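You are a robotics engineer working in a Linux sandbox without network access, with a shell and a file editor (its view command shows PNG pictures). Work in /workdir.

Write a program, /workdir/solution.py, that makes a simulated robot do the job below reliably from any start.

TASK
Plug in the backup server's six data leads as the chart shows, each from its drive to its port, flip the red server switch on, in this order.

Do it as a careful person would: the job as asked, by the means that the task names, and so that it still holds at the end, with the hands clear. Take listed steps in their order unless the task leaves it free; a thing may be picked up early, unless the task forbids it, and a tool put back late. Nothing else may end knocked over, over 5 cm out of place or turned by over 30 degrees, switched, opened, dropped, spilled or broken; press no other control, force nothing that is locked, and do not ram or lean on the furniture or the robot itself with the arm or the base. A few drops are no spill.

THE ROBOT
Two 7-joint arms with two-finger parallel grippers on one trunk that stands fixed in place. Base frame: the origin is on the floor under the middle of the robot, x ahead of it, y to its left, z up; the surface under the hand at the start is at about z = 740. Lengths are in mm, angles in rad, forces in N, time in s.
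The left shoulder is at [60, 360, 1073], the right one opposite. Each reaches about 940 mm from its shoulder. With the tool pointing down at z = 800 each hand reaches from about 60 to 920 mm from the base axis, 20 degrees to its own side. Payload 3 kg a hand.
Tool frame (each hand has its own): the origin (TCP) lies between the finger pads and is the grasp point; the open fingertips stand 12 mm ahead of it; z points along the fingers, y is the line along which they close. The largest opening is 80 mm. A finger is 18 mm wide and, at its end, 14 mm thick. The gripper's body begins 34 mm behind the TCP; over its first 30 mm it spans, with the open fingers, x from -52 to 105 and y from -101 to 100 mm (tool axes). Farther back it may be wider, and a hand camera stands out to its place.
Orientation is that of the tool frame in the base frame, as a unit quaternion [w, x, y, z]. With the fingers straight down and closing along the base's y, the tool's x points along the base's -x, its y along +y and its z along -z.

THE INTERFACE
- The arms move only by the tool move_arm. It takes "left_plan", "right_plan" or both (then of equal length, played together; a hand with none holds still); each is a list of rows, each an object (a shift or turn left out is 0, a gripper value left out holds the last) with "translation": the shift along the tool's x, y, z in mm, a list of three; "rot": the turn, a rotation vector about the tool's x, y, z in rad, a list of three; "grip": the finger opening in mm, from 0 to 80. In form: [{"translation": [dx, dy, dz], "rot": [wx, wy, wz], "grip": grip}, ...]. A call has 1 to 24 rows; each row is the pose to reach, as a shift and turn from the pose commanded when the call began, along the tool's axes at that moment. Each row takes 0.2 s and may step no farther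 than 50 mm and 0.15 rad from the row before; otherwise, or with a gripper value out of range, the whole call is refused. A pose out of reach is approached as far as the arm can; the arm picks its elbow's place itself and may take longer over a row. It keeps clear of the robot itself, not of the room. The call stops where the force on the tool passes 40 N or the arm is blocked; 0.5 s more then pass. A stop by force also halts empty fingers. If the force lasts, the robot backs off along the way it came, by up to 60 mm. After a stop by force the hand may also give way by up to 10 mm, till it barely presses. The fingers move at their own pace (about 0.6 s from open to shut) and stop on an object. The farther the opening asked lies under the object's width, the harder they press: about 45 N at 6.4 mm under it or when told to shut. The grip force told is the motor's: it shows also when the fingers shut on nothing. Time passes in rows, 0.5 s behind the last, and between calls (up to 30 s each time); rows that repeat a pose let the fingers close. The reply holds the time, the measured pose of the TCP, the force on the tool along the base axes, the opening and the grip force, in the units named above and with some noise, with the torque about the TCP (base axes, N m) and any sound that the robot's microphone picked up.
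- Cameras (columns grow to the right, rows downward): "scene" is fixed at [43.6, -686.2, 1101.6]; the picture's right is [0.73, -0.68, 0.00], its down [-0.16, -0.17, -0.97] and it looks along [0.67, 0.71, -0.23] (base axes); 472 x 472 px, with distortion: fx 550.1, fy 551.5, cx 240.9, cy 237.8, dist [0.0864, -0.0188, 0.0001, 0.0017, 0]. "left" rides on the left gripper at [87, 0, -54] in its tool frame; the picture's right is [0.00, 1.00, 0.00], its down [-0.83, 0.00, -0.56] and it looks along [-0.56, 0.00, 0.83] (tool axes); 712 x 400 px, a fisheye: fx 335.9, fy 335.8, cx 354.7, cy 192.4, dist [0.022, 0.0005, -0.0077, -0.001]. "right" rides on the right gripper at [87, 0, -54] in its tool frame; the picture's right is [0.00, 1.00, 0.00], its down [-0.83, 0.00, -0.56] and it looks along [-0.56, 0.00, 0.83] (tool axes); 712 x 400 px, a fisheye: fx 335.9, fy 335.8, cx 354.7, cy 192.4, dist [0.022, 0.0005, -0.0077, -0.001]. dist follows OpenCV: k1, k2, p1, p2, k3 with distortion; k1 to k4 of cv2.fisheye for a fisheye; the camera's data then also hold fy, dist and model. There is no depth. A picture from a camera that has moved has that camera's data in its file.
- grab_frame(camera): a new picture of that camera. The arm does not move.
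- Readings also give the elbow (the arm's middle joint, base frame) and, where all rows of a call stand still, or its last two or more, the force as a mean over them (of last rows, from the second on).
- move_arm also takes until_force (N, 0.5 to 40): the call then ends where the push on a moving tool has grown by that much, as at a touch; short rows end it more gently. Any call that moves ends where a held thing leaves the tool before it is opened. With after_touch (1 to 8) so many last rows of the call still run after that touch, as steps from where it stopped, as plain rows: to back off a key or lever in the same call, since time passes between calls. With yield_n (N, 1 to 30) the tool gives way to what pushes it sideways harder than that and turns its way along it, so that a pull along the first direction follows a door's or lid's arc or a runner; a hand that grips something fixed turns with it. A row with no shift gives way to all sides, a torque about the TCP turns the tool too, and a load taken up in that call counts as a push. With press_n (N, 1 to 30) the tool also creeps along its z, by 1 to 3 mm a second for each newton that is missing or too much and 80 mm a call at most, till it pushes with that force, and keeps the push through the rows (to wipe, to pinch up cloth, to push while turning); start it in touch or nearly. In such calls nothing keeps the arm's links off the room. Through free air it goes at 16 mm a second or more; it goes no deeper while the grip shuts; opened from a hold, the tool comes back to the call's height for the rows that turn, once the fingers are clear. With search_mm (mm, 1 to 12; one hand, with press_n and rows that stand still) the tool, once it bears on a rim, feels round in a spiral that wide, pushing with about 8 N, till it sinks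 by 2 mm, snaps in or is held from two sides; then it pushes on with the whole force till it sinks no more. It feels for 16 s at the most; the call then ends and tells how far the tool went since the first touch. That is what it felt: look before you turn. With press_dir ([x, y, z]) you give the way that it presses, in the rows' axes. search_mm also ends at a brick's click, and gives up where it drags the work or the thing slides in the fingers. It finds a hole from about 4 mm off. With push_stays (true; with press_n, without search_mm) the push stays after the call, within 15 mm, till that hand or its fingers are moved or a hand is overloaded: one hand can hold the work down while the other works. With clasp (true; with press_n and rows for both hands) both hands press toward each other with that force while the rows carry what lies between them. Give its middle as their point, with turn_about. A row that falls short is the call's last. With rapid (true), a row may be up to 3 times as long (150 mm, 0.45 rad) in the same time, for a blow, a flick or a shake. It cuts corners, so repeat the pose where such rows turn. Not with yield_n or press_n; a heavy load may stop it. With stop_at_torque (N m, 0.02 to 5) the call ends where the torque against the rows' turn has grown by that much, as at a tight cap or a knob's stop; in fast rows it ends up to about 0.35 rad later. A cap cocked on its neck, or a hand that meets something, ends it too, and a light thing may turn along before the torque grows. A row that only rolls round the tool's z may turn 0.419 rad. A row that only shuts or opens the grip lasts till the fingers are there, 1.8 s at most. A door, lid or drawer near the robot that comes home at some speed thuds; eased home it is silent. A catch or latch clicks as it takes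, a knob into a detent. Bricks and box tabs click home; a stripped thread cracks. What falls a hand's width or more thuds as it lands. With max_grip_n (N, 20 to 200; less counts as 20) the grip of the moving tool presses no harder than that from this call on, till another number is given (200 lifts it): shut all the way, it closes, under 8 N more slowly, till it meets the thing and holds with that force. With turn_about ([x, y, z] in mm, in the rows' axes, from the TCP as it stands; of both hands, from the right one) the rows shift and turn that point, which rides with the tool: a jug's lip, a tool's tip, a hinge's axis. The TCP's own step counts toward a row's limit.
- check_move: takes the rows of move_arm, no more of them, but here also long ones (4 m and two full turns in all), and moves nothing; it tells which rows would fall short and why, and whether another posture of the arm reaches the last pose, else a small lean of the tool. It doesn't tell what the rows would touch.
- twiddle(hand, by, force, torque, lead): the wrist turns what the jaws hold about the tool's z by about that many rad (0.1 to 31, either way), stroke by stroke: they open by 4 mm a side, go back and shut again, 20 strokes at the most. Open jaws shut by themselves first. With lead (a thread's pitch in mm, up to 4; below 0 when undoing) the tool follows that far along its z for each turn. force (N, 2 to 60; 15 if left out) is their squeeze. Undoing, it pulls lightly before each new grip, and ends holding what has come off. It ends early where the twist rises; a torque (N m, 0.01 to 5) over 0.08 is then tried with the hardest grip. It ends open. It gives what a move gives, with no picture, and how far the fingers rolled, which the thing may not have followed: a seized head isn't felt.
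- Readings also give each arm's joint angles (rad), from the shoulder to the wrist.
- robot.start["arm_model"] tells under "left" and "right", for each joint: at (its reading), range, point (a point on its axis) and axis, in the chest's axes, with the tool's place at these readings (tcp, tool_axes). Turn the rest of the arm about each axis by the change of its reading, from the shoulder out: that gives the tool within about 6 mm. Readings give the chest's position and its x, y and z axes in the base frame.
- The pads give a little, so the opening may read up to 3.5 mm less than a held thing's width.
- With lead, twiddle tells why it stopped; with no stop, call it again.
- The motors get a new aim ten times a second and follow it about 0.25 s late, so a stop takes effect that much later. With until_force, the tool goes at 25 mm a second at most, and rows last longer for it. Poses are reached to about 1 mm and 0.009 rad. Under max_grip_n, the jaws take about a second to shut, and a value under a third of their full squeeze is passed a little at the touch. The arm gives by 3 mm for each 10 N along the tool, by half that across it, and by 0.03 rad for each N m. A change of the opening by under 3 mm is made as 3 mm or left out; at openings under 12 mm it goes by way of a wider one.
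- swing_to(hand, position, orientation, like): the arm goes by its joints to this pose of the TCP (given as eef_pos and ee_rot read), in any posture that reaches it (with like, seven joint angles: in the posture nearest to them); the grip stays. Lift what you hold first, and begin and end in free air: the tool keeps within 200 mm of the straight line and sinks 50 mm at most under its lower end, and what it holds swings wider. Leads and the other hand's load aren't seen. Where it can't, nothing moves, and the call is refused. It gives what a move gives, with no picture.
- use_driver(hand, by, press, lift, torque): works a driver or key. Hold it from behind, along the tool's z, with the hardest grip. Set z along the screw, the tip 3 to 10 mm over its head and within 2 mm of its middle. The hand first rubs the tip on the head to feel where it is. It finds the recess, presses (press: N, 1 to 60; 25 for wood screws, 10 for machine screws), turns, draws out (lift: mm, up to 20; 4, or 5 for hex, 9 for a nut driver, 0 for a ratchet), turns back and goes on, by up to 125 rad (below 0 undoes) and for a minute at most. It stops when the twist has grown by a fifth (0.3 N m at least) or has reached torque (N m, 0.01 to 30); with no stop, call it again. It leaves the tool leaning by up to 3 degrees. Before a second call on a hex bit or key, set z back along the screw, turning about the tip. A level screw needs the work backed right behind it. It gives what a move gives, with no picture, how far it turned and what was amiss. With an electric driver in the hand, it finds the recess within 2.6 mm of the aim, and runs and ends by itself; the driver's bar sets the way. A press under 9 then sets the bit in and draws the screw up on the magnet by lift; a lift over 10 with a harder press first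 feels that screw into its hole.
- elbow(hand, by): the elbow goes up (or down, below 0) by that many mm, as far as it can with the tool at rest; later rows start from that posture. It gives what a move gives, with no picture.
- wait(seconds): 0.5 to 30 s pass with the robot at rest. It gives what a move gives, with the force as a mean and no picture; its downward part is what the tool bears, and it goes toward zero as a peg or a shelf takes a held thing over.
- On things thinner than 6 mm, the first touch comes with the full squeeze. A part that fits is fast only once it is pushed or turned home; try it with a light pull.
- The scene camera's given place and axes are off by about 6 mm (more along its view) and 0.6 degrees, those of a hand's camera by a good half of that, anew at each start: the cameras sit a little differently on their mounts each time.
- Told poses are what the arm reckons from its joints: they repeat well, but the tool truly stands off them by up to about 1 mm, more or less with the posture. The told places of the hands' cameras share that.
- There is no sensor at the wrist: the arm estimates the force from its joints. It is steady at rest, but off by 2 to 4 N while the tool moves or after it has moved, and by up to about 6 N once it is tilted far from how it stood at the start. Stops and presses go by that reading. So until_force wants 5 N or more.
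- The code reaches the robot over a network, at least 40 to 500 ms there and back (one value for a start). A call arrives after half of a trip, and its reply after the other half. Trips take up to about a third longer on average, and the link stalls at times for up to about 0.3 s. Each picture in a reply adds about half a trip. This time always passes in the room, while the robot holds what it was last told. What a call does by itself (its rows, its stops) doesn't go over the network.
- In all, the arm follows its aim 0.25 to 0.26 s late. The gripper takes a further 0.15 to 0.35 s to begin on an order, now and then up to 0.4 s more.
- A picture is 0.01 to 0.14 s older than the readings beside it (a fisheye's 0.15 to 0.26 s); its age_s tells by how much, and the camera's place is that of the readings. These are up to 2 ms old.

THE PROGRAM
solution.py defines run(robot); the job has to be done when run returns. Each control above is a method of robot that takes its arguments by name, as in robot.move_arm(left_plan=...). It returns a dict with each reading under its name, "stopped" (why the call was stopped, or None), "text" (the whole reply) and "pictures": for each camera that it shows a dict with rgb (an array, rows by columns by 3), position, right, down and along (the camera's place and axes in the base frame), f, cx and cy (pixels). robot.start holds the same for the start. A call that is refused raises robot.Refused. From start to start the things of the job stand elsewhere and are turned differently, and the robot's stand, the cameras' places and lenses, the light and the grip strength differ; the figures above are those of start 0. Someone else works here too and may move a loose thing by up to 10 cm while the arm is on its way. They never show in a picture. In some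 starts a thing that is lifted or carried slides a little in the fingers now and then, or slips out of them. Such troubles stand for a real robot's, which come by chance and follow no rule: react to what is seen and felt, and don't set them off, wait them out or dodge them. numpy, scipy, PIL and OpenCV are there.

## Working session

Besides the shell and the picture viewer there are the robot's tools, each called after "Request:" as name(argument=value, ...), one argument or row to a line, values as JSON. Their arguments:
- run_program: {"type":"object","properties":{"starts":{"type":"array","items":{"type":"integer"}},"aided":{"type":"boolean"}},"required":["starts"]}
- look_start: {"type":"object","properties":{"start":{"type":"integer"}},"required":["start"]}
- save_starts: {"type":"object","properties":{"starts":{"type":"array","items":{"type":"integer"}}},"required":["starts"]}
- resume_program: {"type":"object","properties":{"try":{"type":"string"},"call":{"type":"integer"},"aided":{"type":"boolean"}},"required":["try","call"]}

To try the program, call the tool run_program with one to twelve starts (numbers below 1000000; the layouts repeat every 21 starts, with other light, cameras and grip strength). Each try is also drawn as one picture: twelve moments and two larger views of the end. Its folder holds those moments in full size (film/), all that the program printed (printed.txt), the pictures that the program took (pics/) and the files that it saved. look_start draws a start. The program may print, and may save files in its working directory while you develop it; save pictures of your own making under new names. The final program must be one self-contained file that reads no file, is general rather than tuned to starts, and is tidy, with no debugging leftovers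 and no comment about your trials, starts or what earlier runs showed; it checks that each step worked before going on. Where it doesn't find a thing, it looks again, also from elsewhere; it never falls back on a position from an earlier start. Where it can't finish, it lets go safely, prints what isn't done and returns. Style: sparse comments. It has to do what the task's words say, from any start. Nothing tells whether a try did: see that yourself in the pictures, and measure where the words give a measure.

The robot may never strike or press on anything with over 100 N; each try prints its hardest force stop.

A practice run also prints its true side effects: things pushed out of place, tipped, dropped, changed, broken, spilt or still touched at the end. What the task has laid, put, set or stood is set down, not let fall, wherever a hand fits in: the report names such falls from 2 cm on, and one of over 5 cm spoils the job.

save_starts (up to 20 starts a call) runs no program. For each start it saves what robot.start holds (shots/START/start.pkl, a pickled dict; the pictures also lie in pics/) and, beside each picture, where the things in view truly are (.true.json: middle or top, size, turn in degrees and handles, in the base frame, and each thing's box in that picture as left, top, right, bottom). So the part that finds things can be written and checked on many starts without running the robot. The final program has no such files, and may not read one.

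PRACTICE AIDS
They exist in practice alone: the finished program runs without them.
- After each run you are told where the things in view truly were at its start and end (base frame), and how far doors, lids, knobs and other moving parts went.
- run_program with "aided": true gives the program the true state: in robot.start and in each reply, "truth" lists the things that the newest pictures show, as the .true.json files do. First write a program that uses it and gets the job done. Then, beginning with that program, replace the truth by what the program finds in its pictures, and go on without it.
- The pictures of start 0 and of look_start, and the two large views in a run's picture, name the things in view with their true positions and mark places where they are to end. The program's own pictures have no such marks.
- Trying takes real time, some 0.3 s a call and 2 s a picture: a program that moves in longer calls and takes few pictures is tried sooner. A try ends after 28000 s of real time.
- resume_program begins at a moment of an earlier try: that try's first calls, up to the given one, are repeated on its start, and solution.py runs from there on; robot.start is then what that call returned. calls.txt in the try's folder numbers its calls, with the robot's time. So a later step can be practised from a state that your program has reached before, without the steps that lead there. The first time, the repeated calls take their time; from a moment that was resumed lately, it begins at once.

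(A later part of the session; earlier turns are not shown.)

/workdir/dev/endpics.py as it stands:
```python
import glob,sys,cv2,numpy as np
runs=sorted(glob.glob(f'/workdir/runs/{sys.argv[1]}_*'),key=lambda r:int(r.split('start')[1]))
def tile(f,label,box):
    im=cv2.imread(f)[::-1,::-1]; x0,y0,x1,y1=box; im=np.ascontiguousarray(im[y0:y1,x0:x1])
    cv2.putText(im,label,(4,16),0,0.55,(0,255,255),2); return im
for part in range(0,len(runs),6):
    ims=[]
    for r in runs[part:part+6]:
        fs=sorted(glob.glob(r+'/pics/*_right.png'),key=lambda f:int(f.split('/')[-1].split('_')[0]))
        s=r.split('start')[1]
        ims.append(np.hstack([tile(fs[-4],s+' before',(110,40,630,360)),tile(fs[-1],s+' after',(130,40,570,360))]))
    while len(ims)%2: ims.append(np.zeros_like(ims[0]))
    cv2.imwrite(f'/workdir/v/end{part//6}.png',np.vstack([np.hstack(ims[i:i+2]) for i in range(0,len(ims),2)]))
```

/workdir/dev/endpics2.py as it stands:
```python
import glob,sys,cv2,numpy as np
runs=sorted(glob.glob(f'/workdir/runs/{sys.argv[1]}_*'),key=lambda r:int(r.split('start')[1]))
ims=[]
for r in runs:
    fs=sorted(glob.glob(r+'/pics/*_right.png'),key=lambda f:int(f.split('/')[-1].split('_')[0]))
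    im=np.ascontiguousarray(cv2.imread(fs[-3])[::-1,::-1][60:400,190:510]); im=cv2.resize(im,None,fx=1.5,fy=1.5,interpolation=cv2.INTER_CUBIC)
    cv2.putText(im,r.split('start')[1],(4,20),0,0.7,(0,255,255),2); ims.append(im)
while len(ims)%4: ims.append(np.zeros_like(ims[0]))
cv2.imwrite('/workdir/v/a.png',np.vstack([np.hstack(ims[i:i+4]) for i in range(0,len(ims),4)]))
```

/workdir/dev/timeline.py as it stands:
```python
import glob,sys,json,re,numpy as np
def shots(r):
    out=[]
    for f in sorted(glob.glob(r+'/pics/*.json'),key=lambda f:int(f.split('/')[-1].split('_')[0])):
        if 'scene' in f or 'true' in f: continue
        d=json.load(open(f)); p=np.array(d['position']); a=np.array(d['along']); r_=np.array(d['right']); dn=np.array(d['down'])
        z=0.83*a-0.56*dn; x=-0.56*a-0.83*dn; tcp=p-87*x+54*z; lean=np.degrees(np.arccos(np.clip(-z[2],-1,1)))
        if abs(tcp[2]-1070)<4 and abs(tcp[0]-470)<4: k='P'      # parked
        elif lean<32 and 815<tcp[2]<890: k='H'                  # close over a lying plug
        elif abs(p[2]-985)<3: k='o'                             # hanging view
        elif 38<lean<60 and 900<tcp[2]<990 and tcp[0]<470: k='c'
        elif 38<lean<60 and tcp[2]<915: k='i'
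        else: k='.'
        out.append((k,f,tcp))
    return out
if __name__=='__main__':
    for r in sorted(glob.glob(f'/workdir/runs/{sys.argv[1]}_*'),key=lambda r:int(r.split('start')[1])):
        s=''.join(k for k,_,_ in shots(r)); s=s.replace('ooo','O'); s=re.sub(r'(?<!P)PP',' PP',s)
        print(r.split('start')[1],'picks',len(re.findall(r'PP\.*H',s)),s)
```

```bash
cd /workdir; N=$(ls runs | tail -1 | cut -c1-3); echo $N; python3 dev/timeline.py $N; python3 dev/endpics.py $N; python3 dev/endpics2.py $N; md5sum solution.py
```

```text
064
242 picks 5 .... PP.......... PPHOOcOcccccOO.....i.i.PHOOOcccOOOOccc..i.i PPHOOcccOO.....i.ii PPHOcccOO.....i.i PPHOO...OO.....i.i PPHOOccccOOO.....i.i......H
243 picks 6 .... PP.......... PPHOOcccOO.....i.i PP...HOOcccOOOccc..i.i PPHOOcccOOccco.i.i PPHOOO....OO.....i.i PPHOOOcccOOccc..i.i PPHOOcccOO.....i.i......H
244 picks 6 .... PP.......... PPHOOcccOO.....i.i PPHOOcccOOOOccc..i.i PPHOOcccOOO...o.i.i PPHOcccOOccco.i.i PPHOOcccOO...o.i.i PPHOOccccOO.....i.i......H
245 picks 6 .... PP.......... PPHOOOcccOO.....i.i PPHOOcccOOOccc..i.ii PPHOOcccOO...o.i.i PPHOOcccOOcOccco.i.i PPHOOcccOO.....i.i PPHOOccccOO.......iOOO.....i.i......H
247 picks 6 .... PP.......... PP...HOOOcccOO.....i.i PPHOOcccOOOccc..i.i PPHOOcccOO.....i.i PPHOOcccOOccc..i.i PPHOcccOOccc..i.i PPHOOcccOO.....i.i......H
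249 picks 6 .... PP.......... PPHOOccccOO.....i.i PPHOOcccOOOccc..i.i PPHOOcccOO.....i.i PPHOcccOOccc..i.i PPHOOcccOOO.....i.i PPHOOccccOO.....i.i......H
250 picks 6 .... PP.......... PPHOOcOccccOO.....i.i PPHOOcccOOOOccc..i.i PPHOOccccOO...o.i.i PPHHOcccOcccOOOccc..i.i PP.....HOOcccOO.....i.i PP......HOOcccOO.....i.i......H
251 picks 6 .... PP.......... PPHOOcccOO.....i.i PPHOOcccOOOccc..i.i PPHOOcccOccc..i.i PPHHOOcccOccc..i.i PPHOOcccOccc..i.i PPHOOcccOO.....i.i......H
257 picks 6 .... PP.......... PPHOOccccOO.....i.i PP......HOOcccOcccOOOccc..i.i PPHOOcccOO.....i.ii...OO...OO.....i.i PPHHOO...OOO.....i.i PPHOOcccOOccc..i.i PPHOOOccccOO.....i.i......H
267 picks 6 .... PP.......... PPHOOcccOO.....i.i PPHOOcccOOOccc..i.ii PPHOOcccOO.....i.i PPHOcccOOccc..i.i PPHOOcccOO.....i.i PPHOO....OO...OO.....i.i......H
278 picks 6 .... PP.......... PPHOOOcccOO.....i.i PPHOOcccOOOOccc..i.i PPHOOcccOccc..i.i PPHHOO...OO.....ii.i PPHOOcOcccOOccc..i.i PPHOOcccOO.....i.i......H
0730a8699b85d802757492b295a82899  solution.py
```

```bash
cd /workdir; md5sum solution.py dev/solution_064.py; ls -la v/end0.png v/end1.png v/a.png
```

```text
0730a8699b85d802757492b295a82899  solution.py
0730a8699b85d802757492b295a82899  dev/solution_064.py
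-rw-r--r-- 1 agent agent 4307914 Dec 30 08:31 v/a.png
-rw-r--r-- 1 agent agent 2862835 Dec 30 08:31 v/end0.png
-rw-r--r-- 1 agent agent 2455907 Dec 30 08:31 v/end1.png
```

View /workdir/v/end0.png

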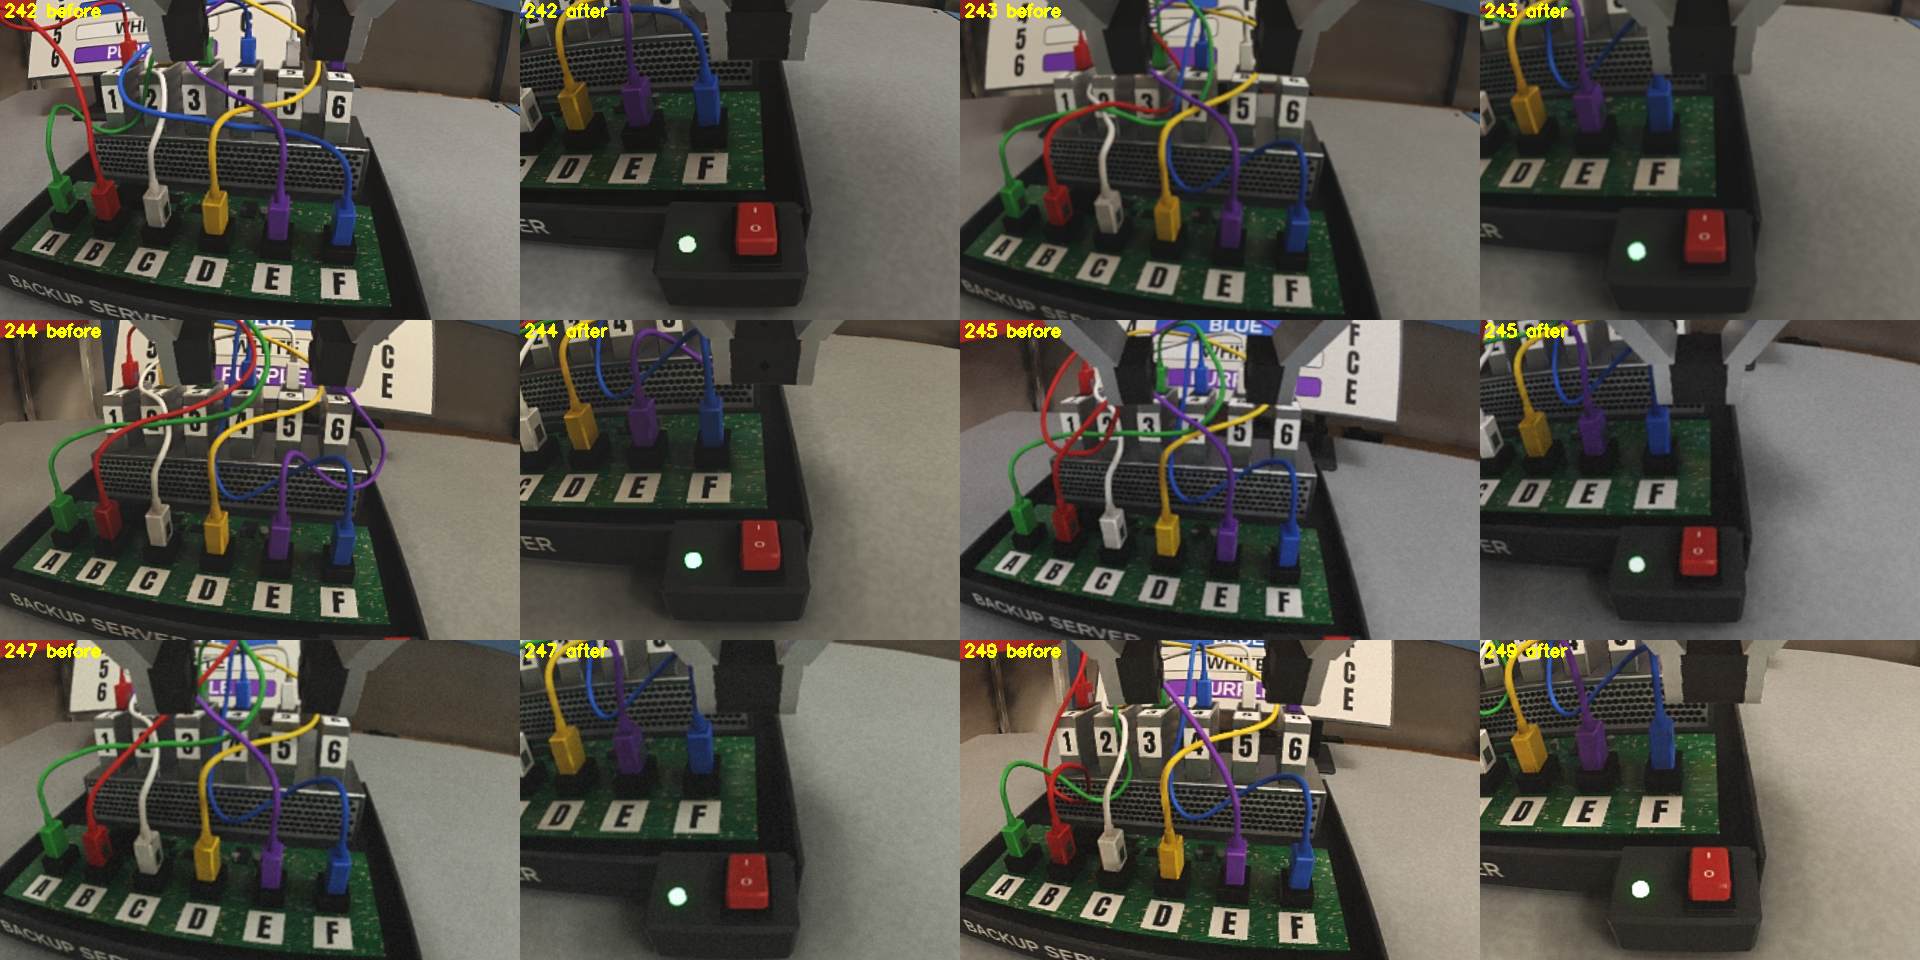

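View /workdir/v/end1.png

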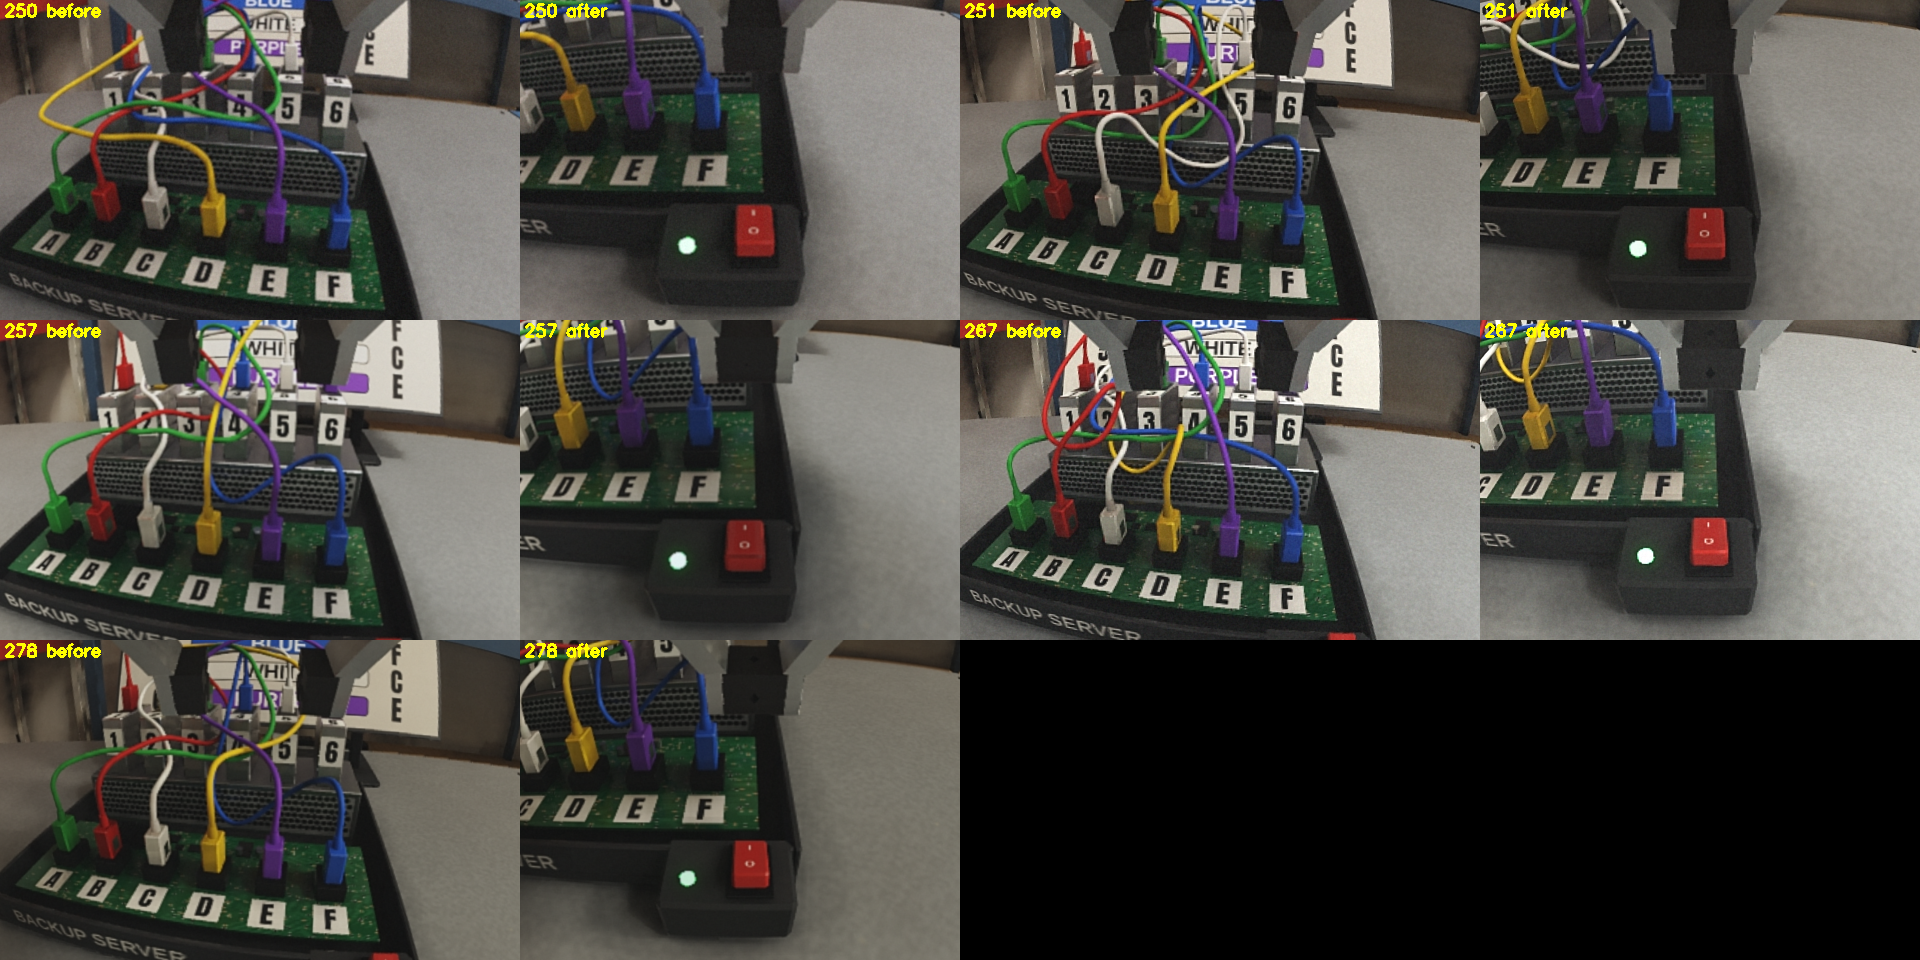

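View /workdir/v/a.png

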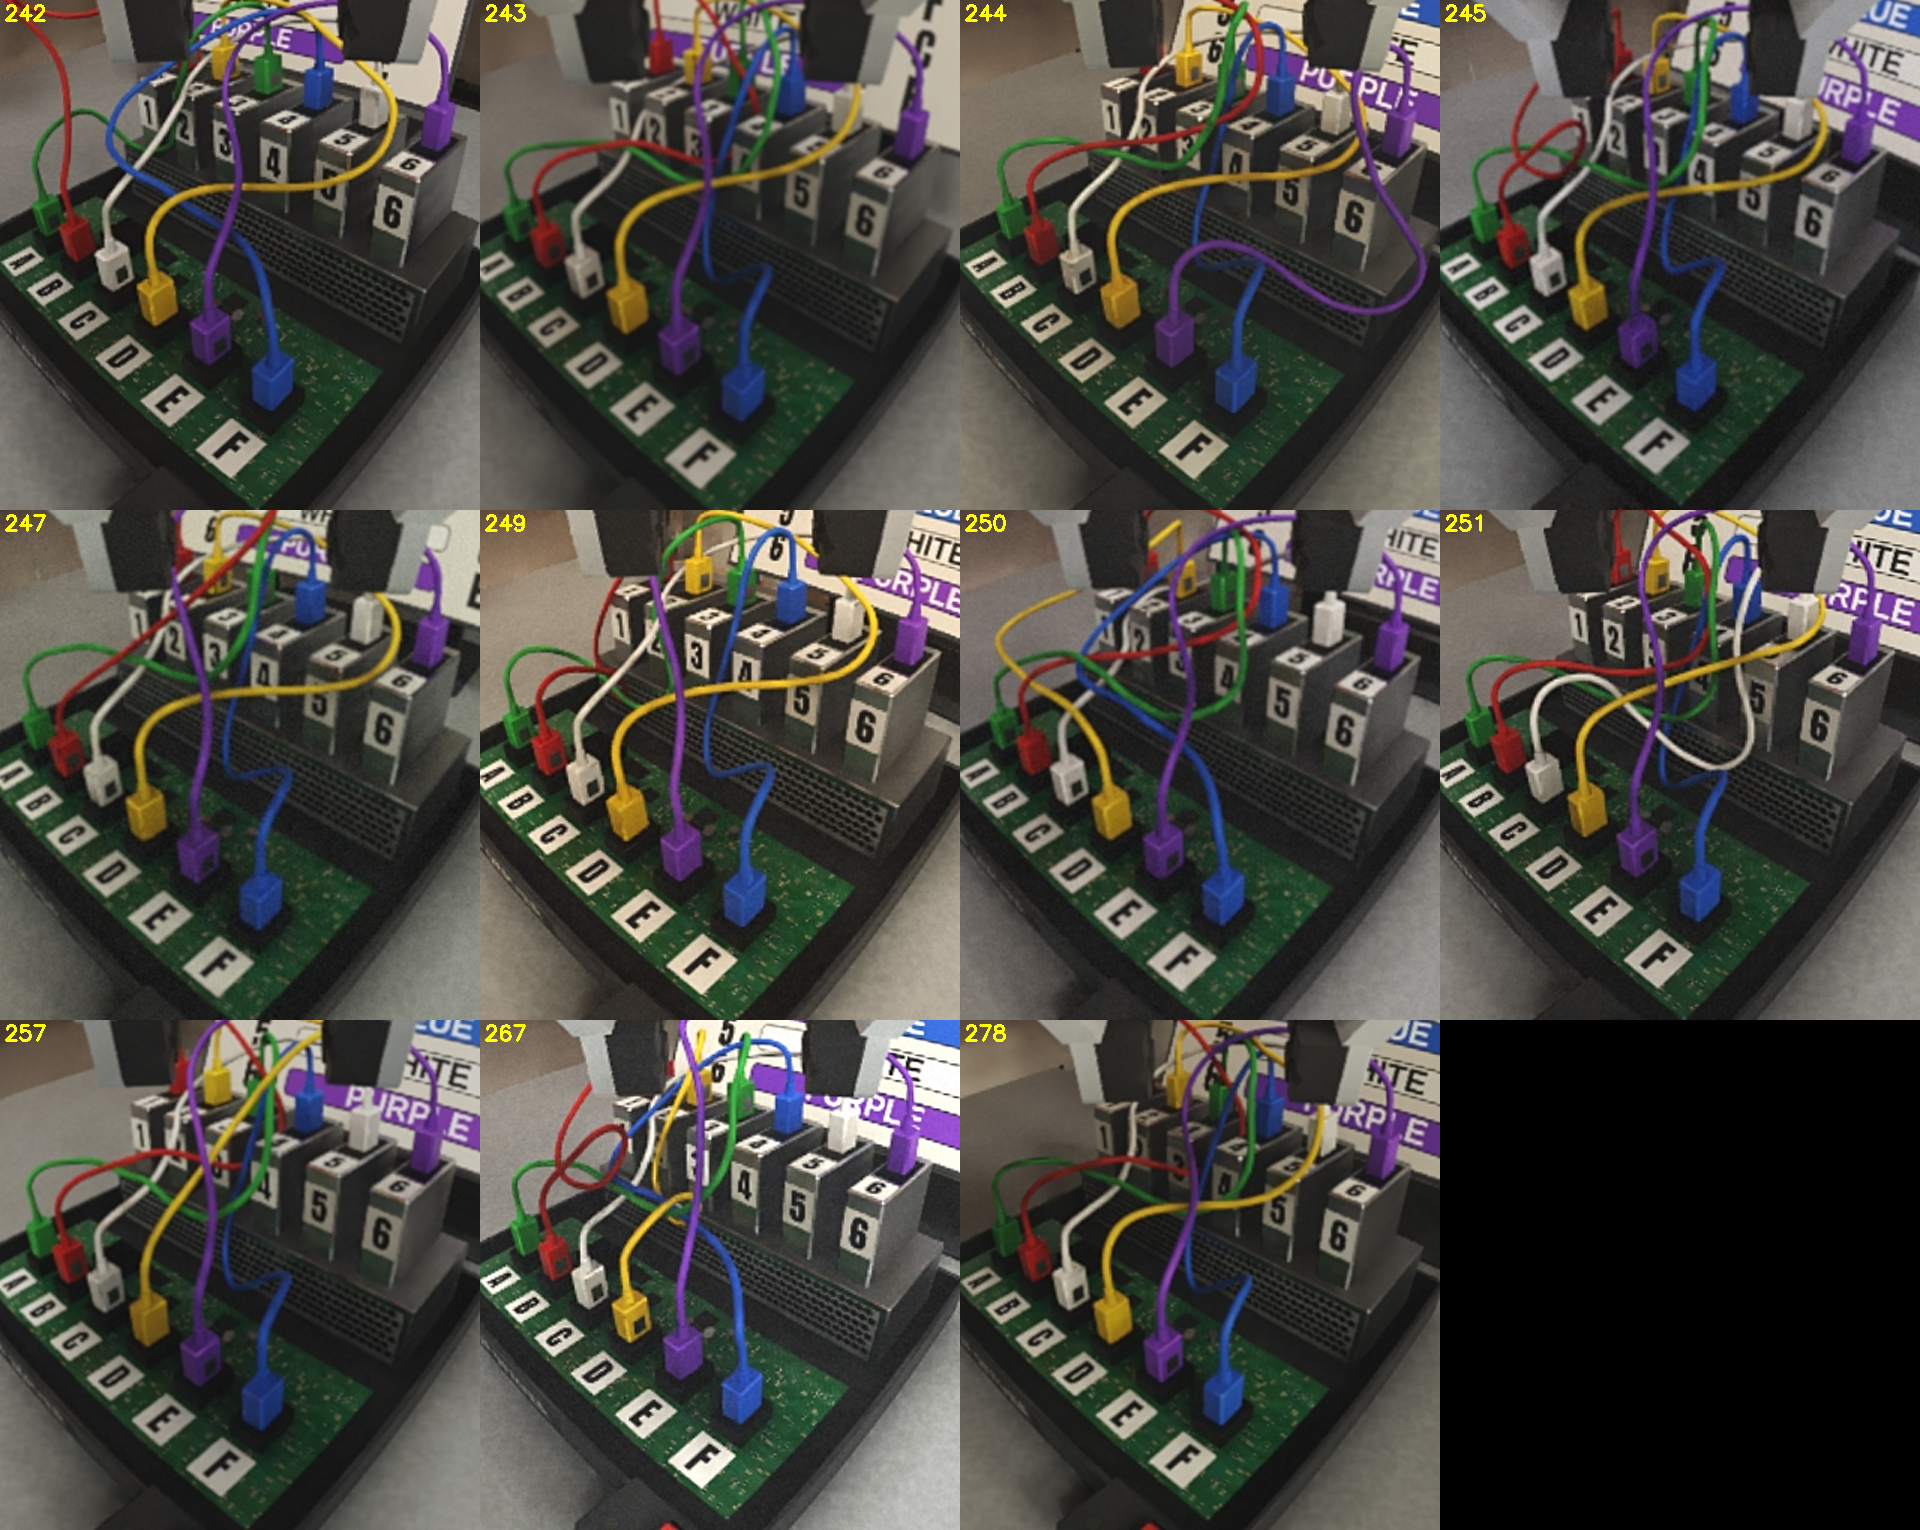

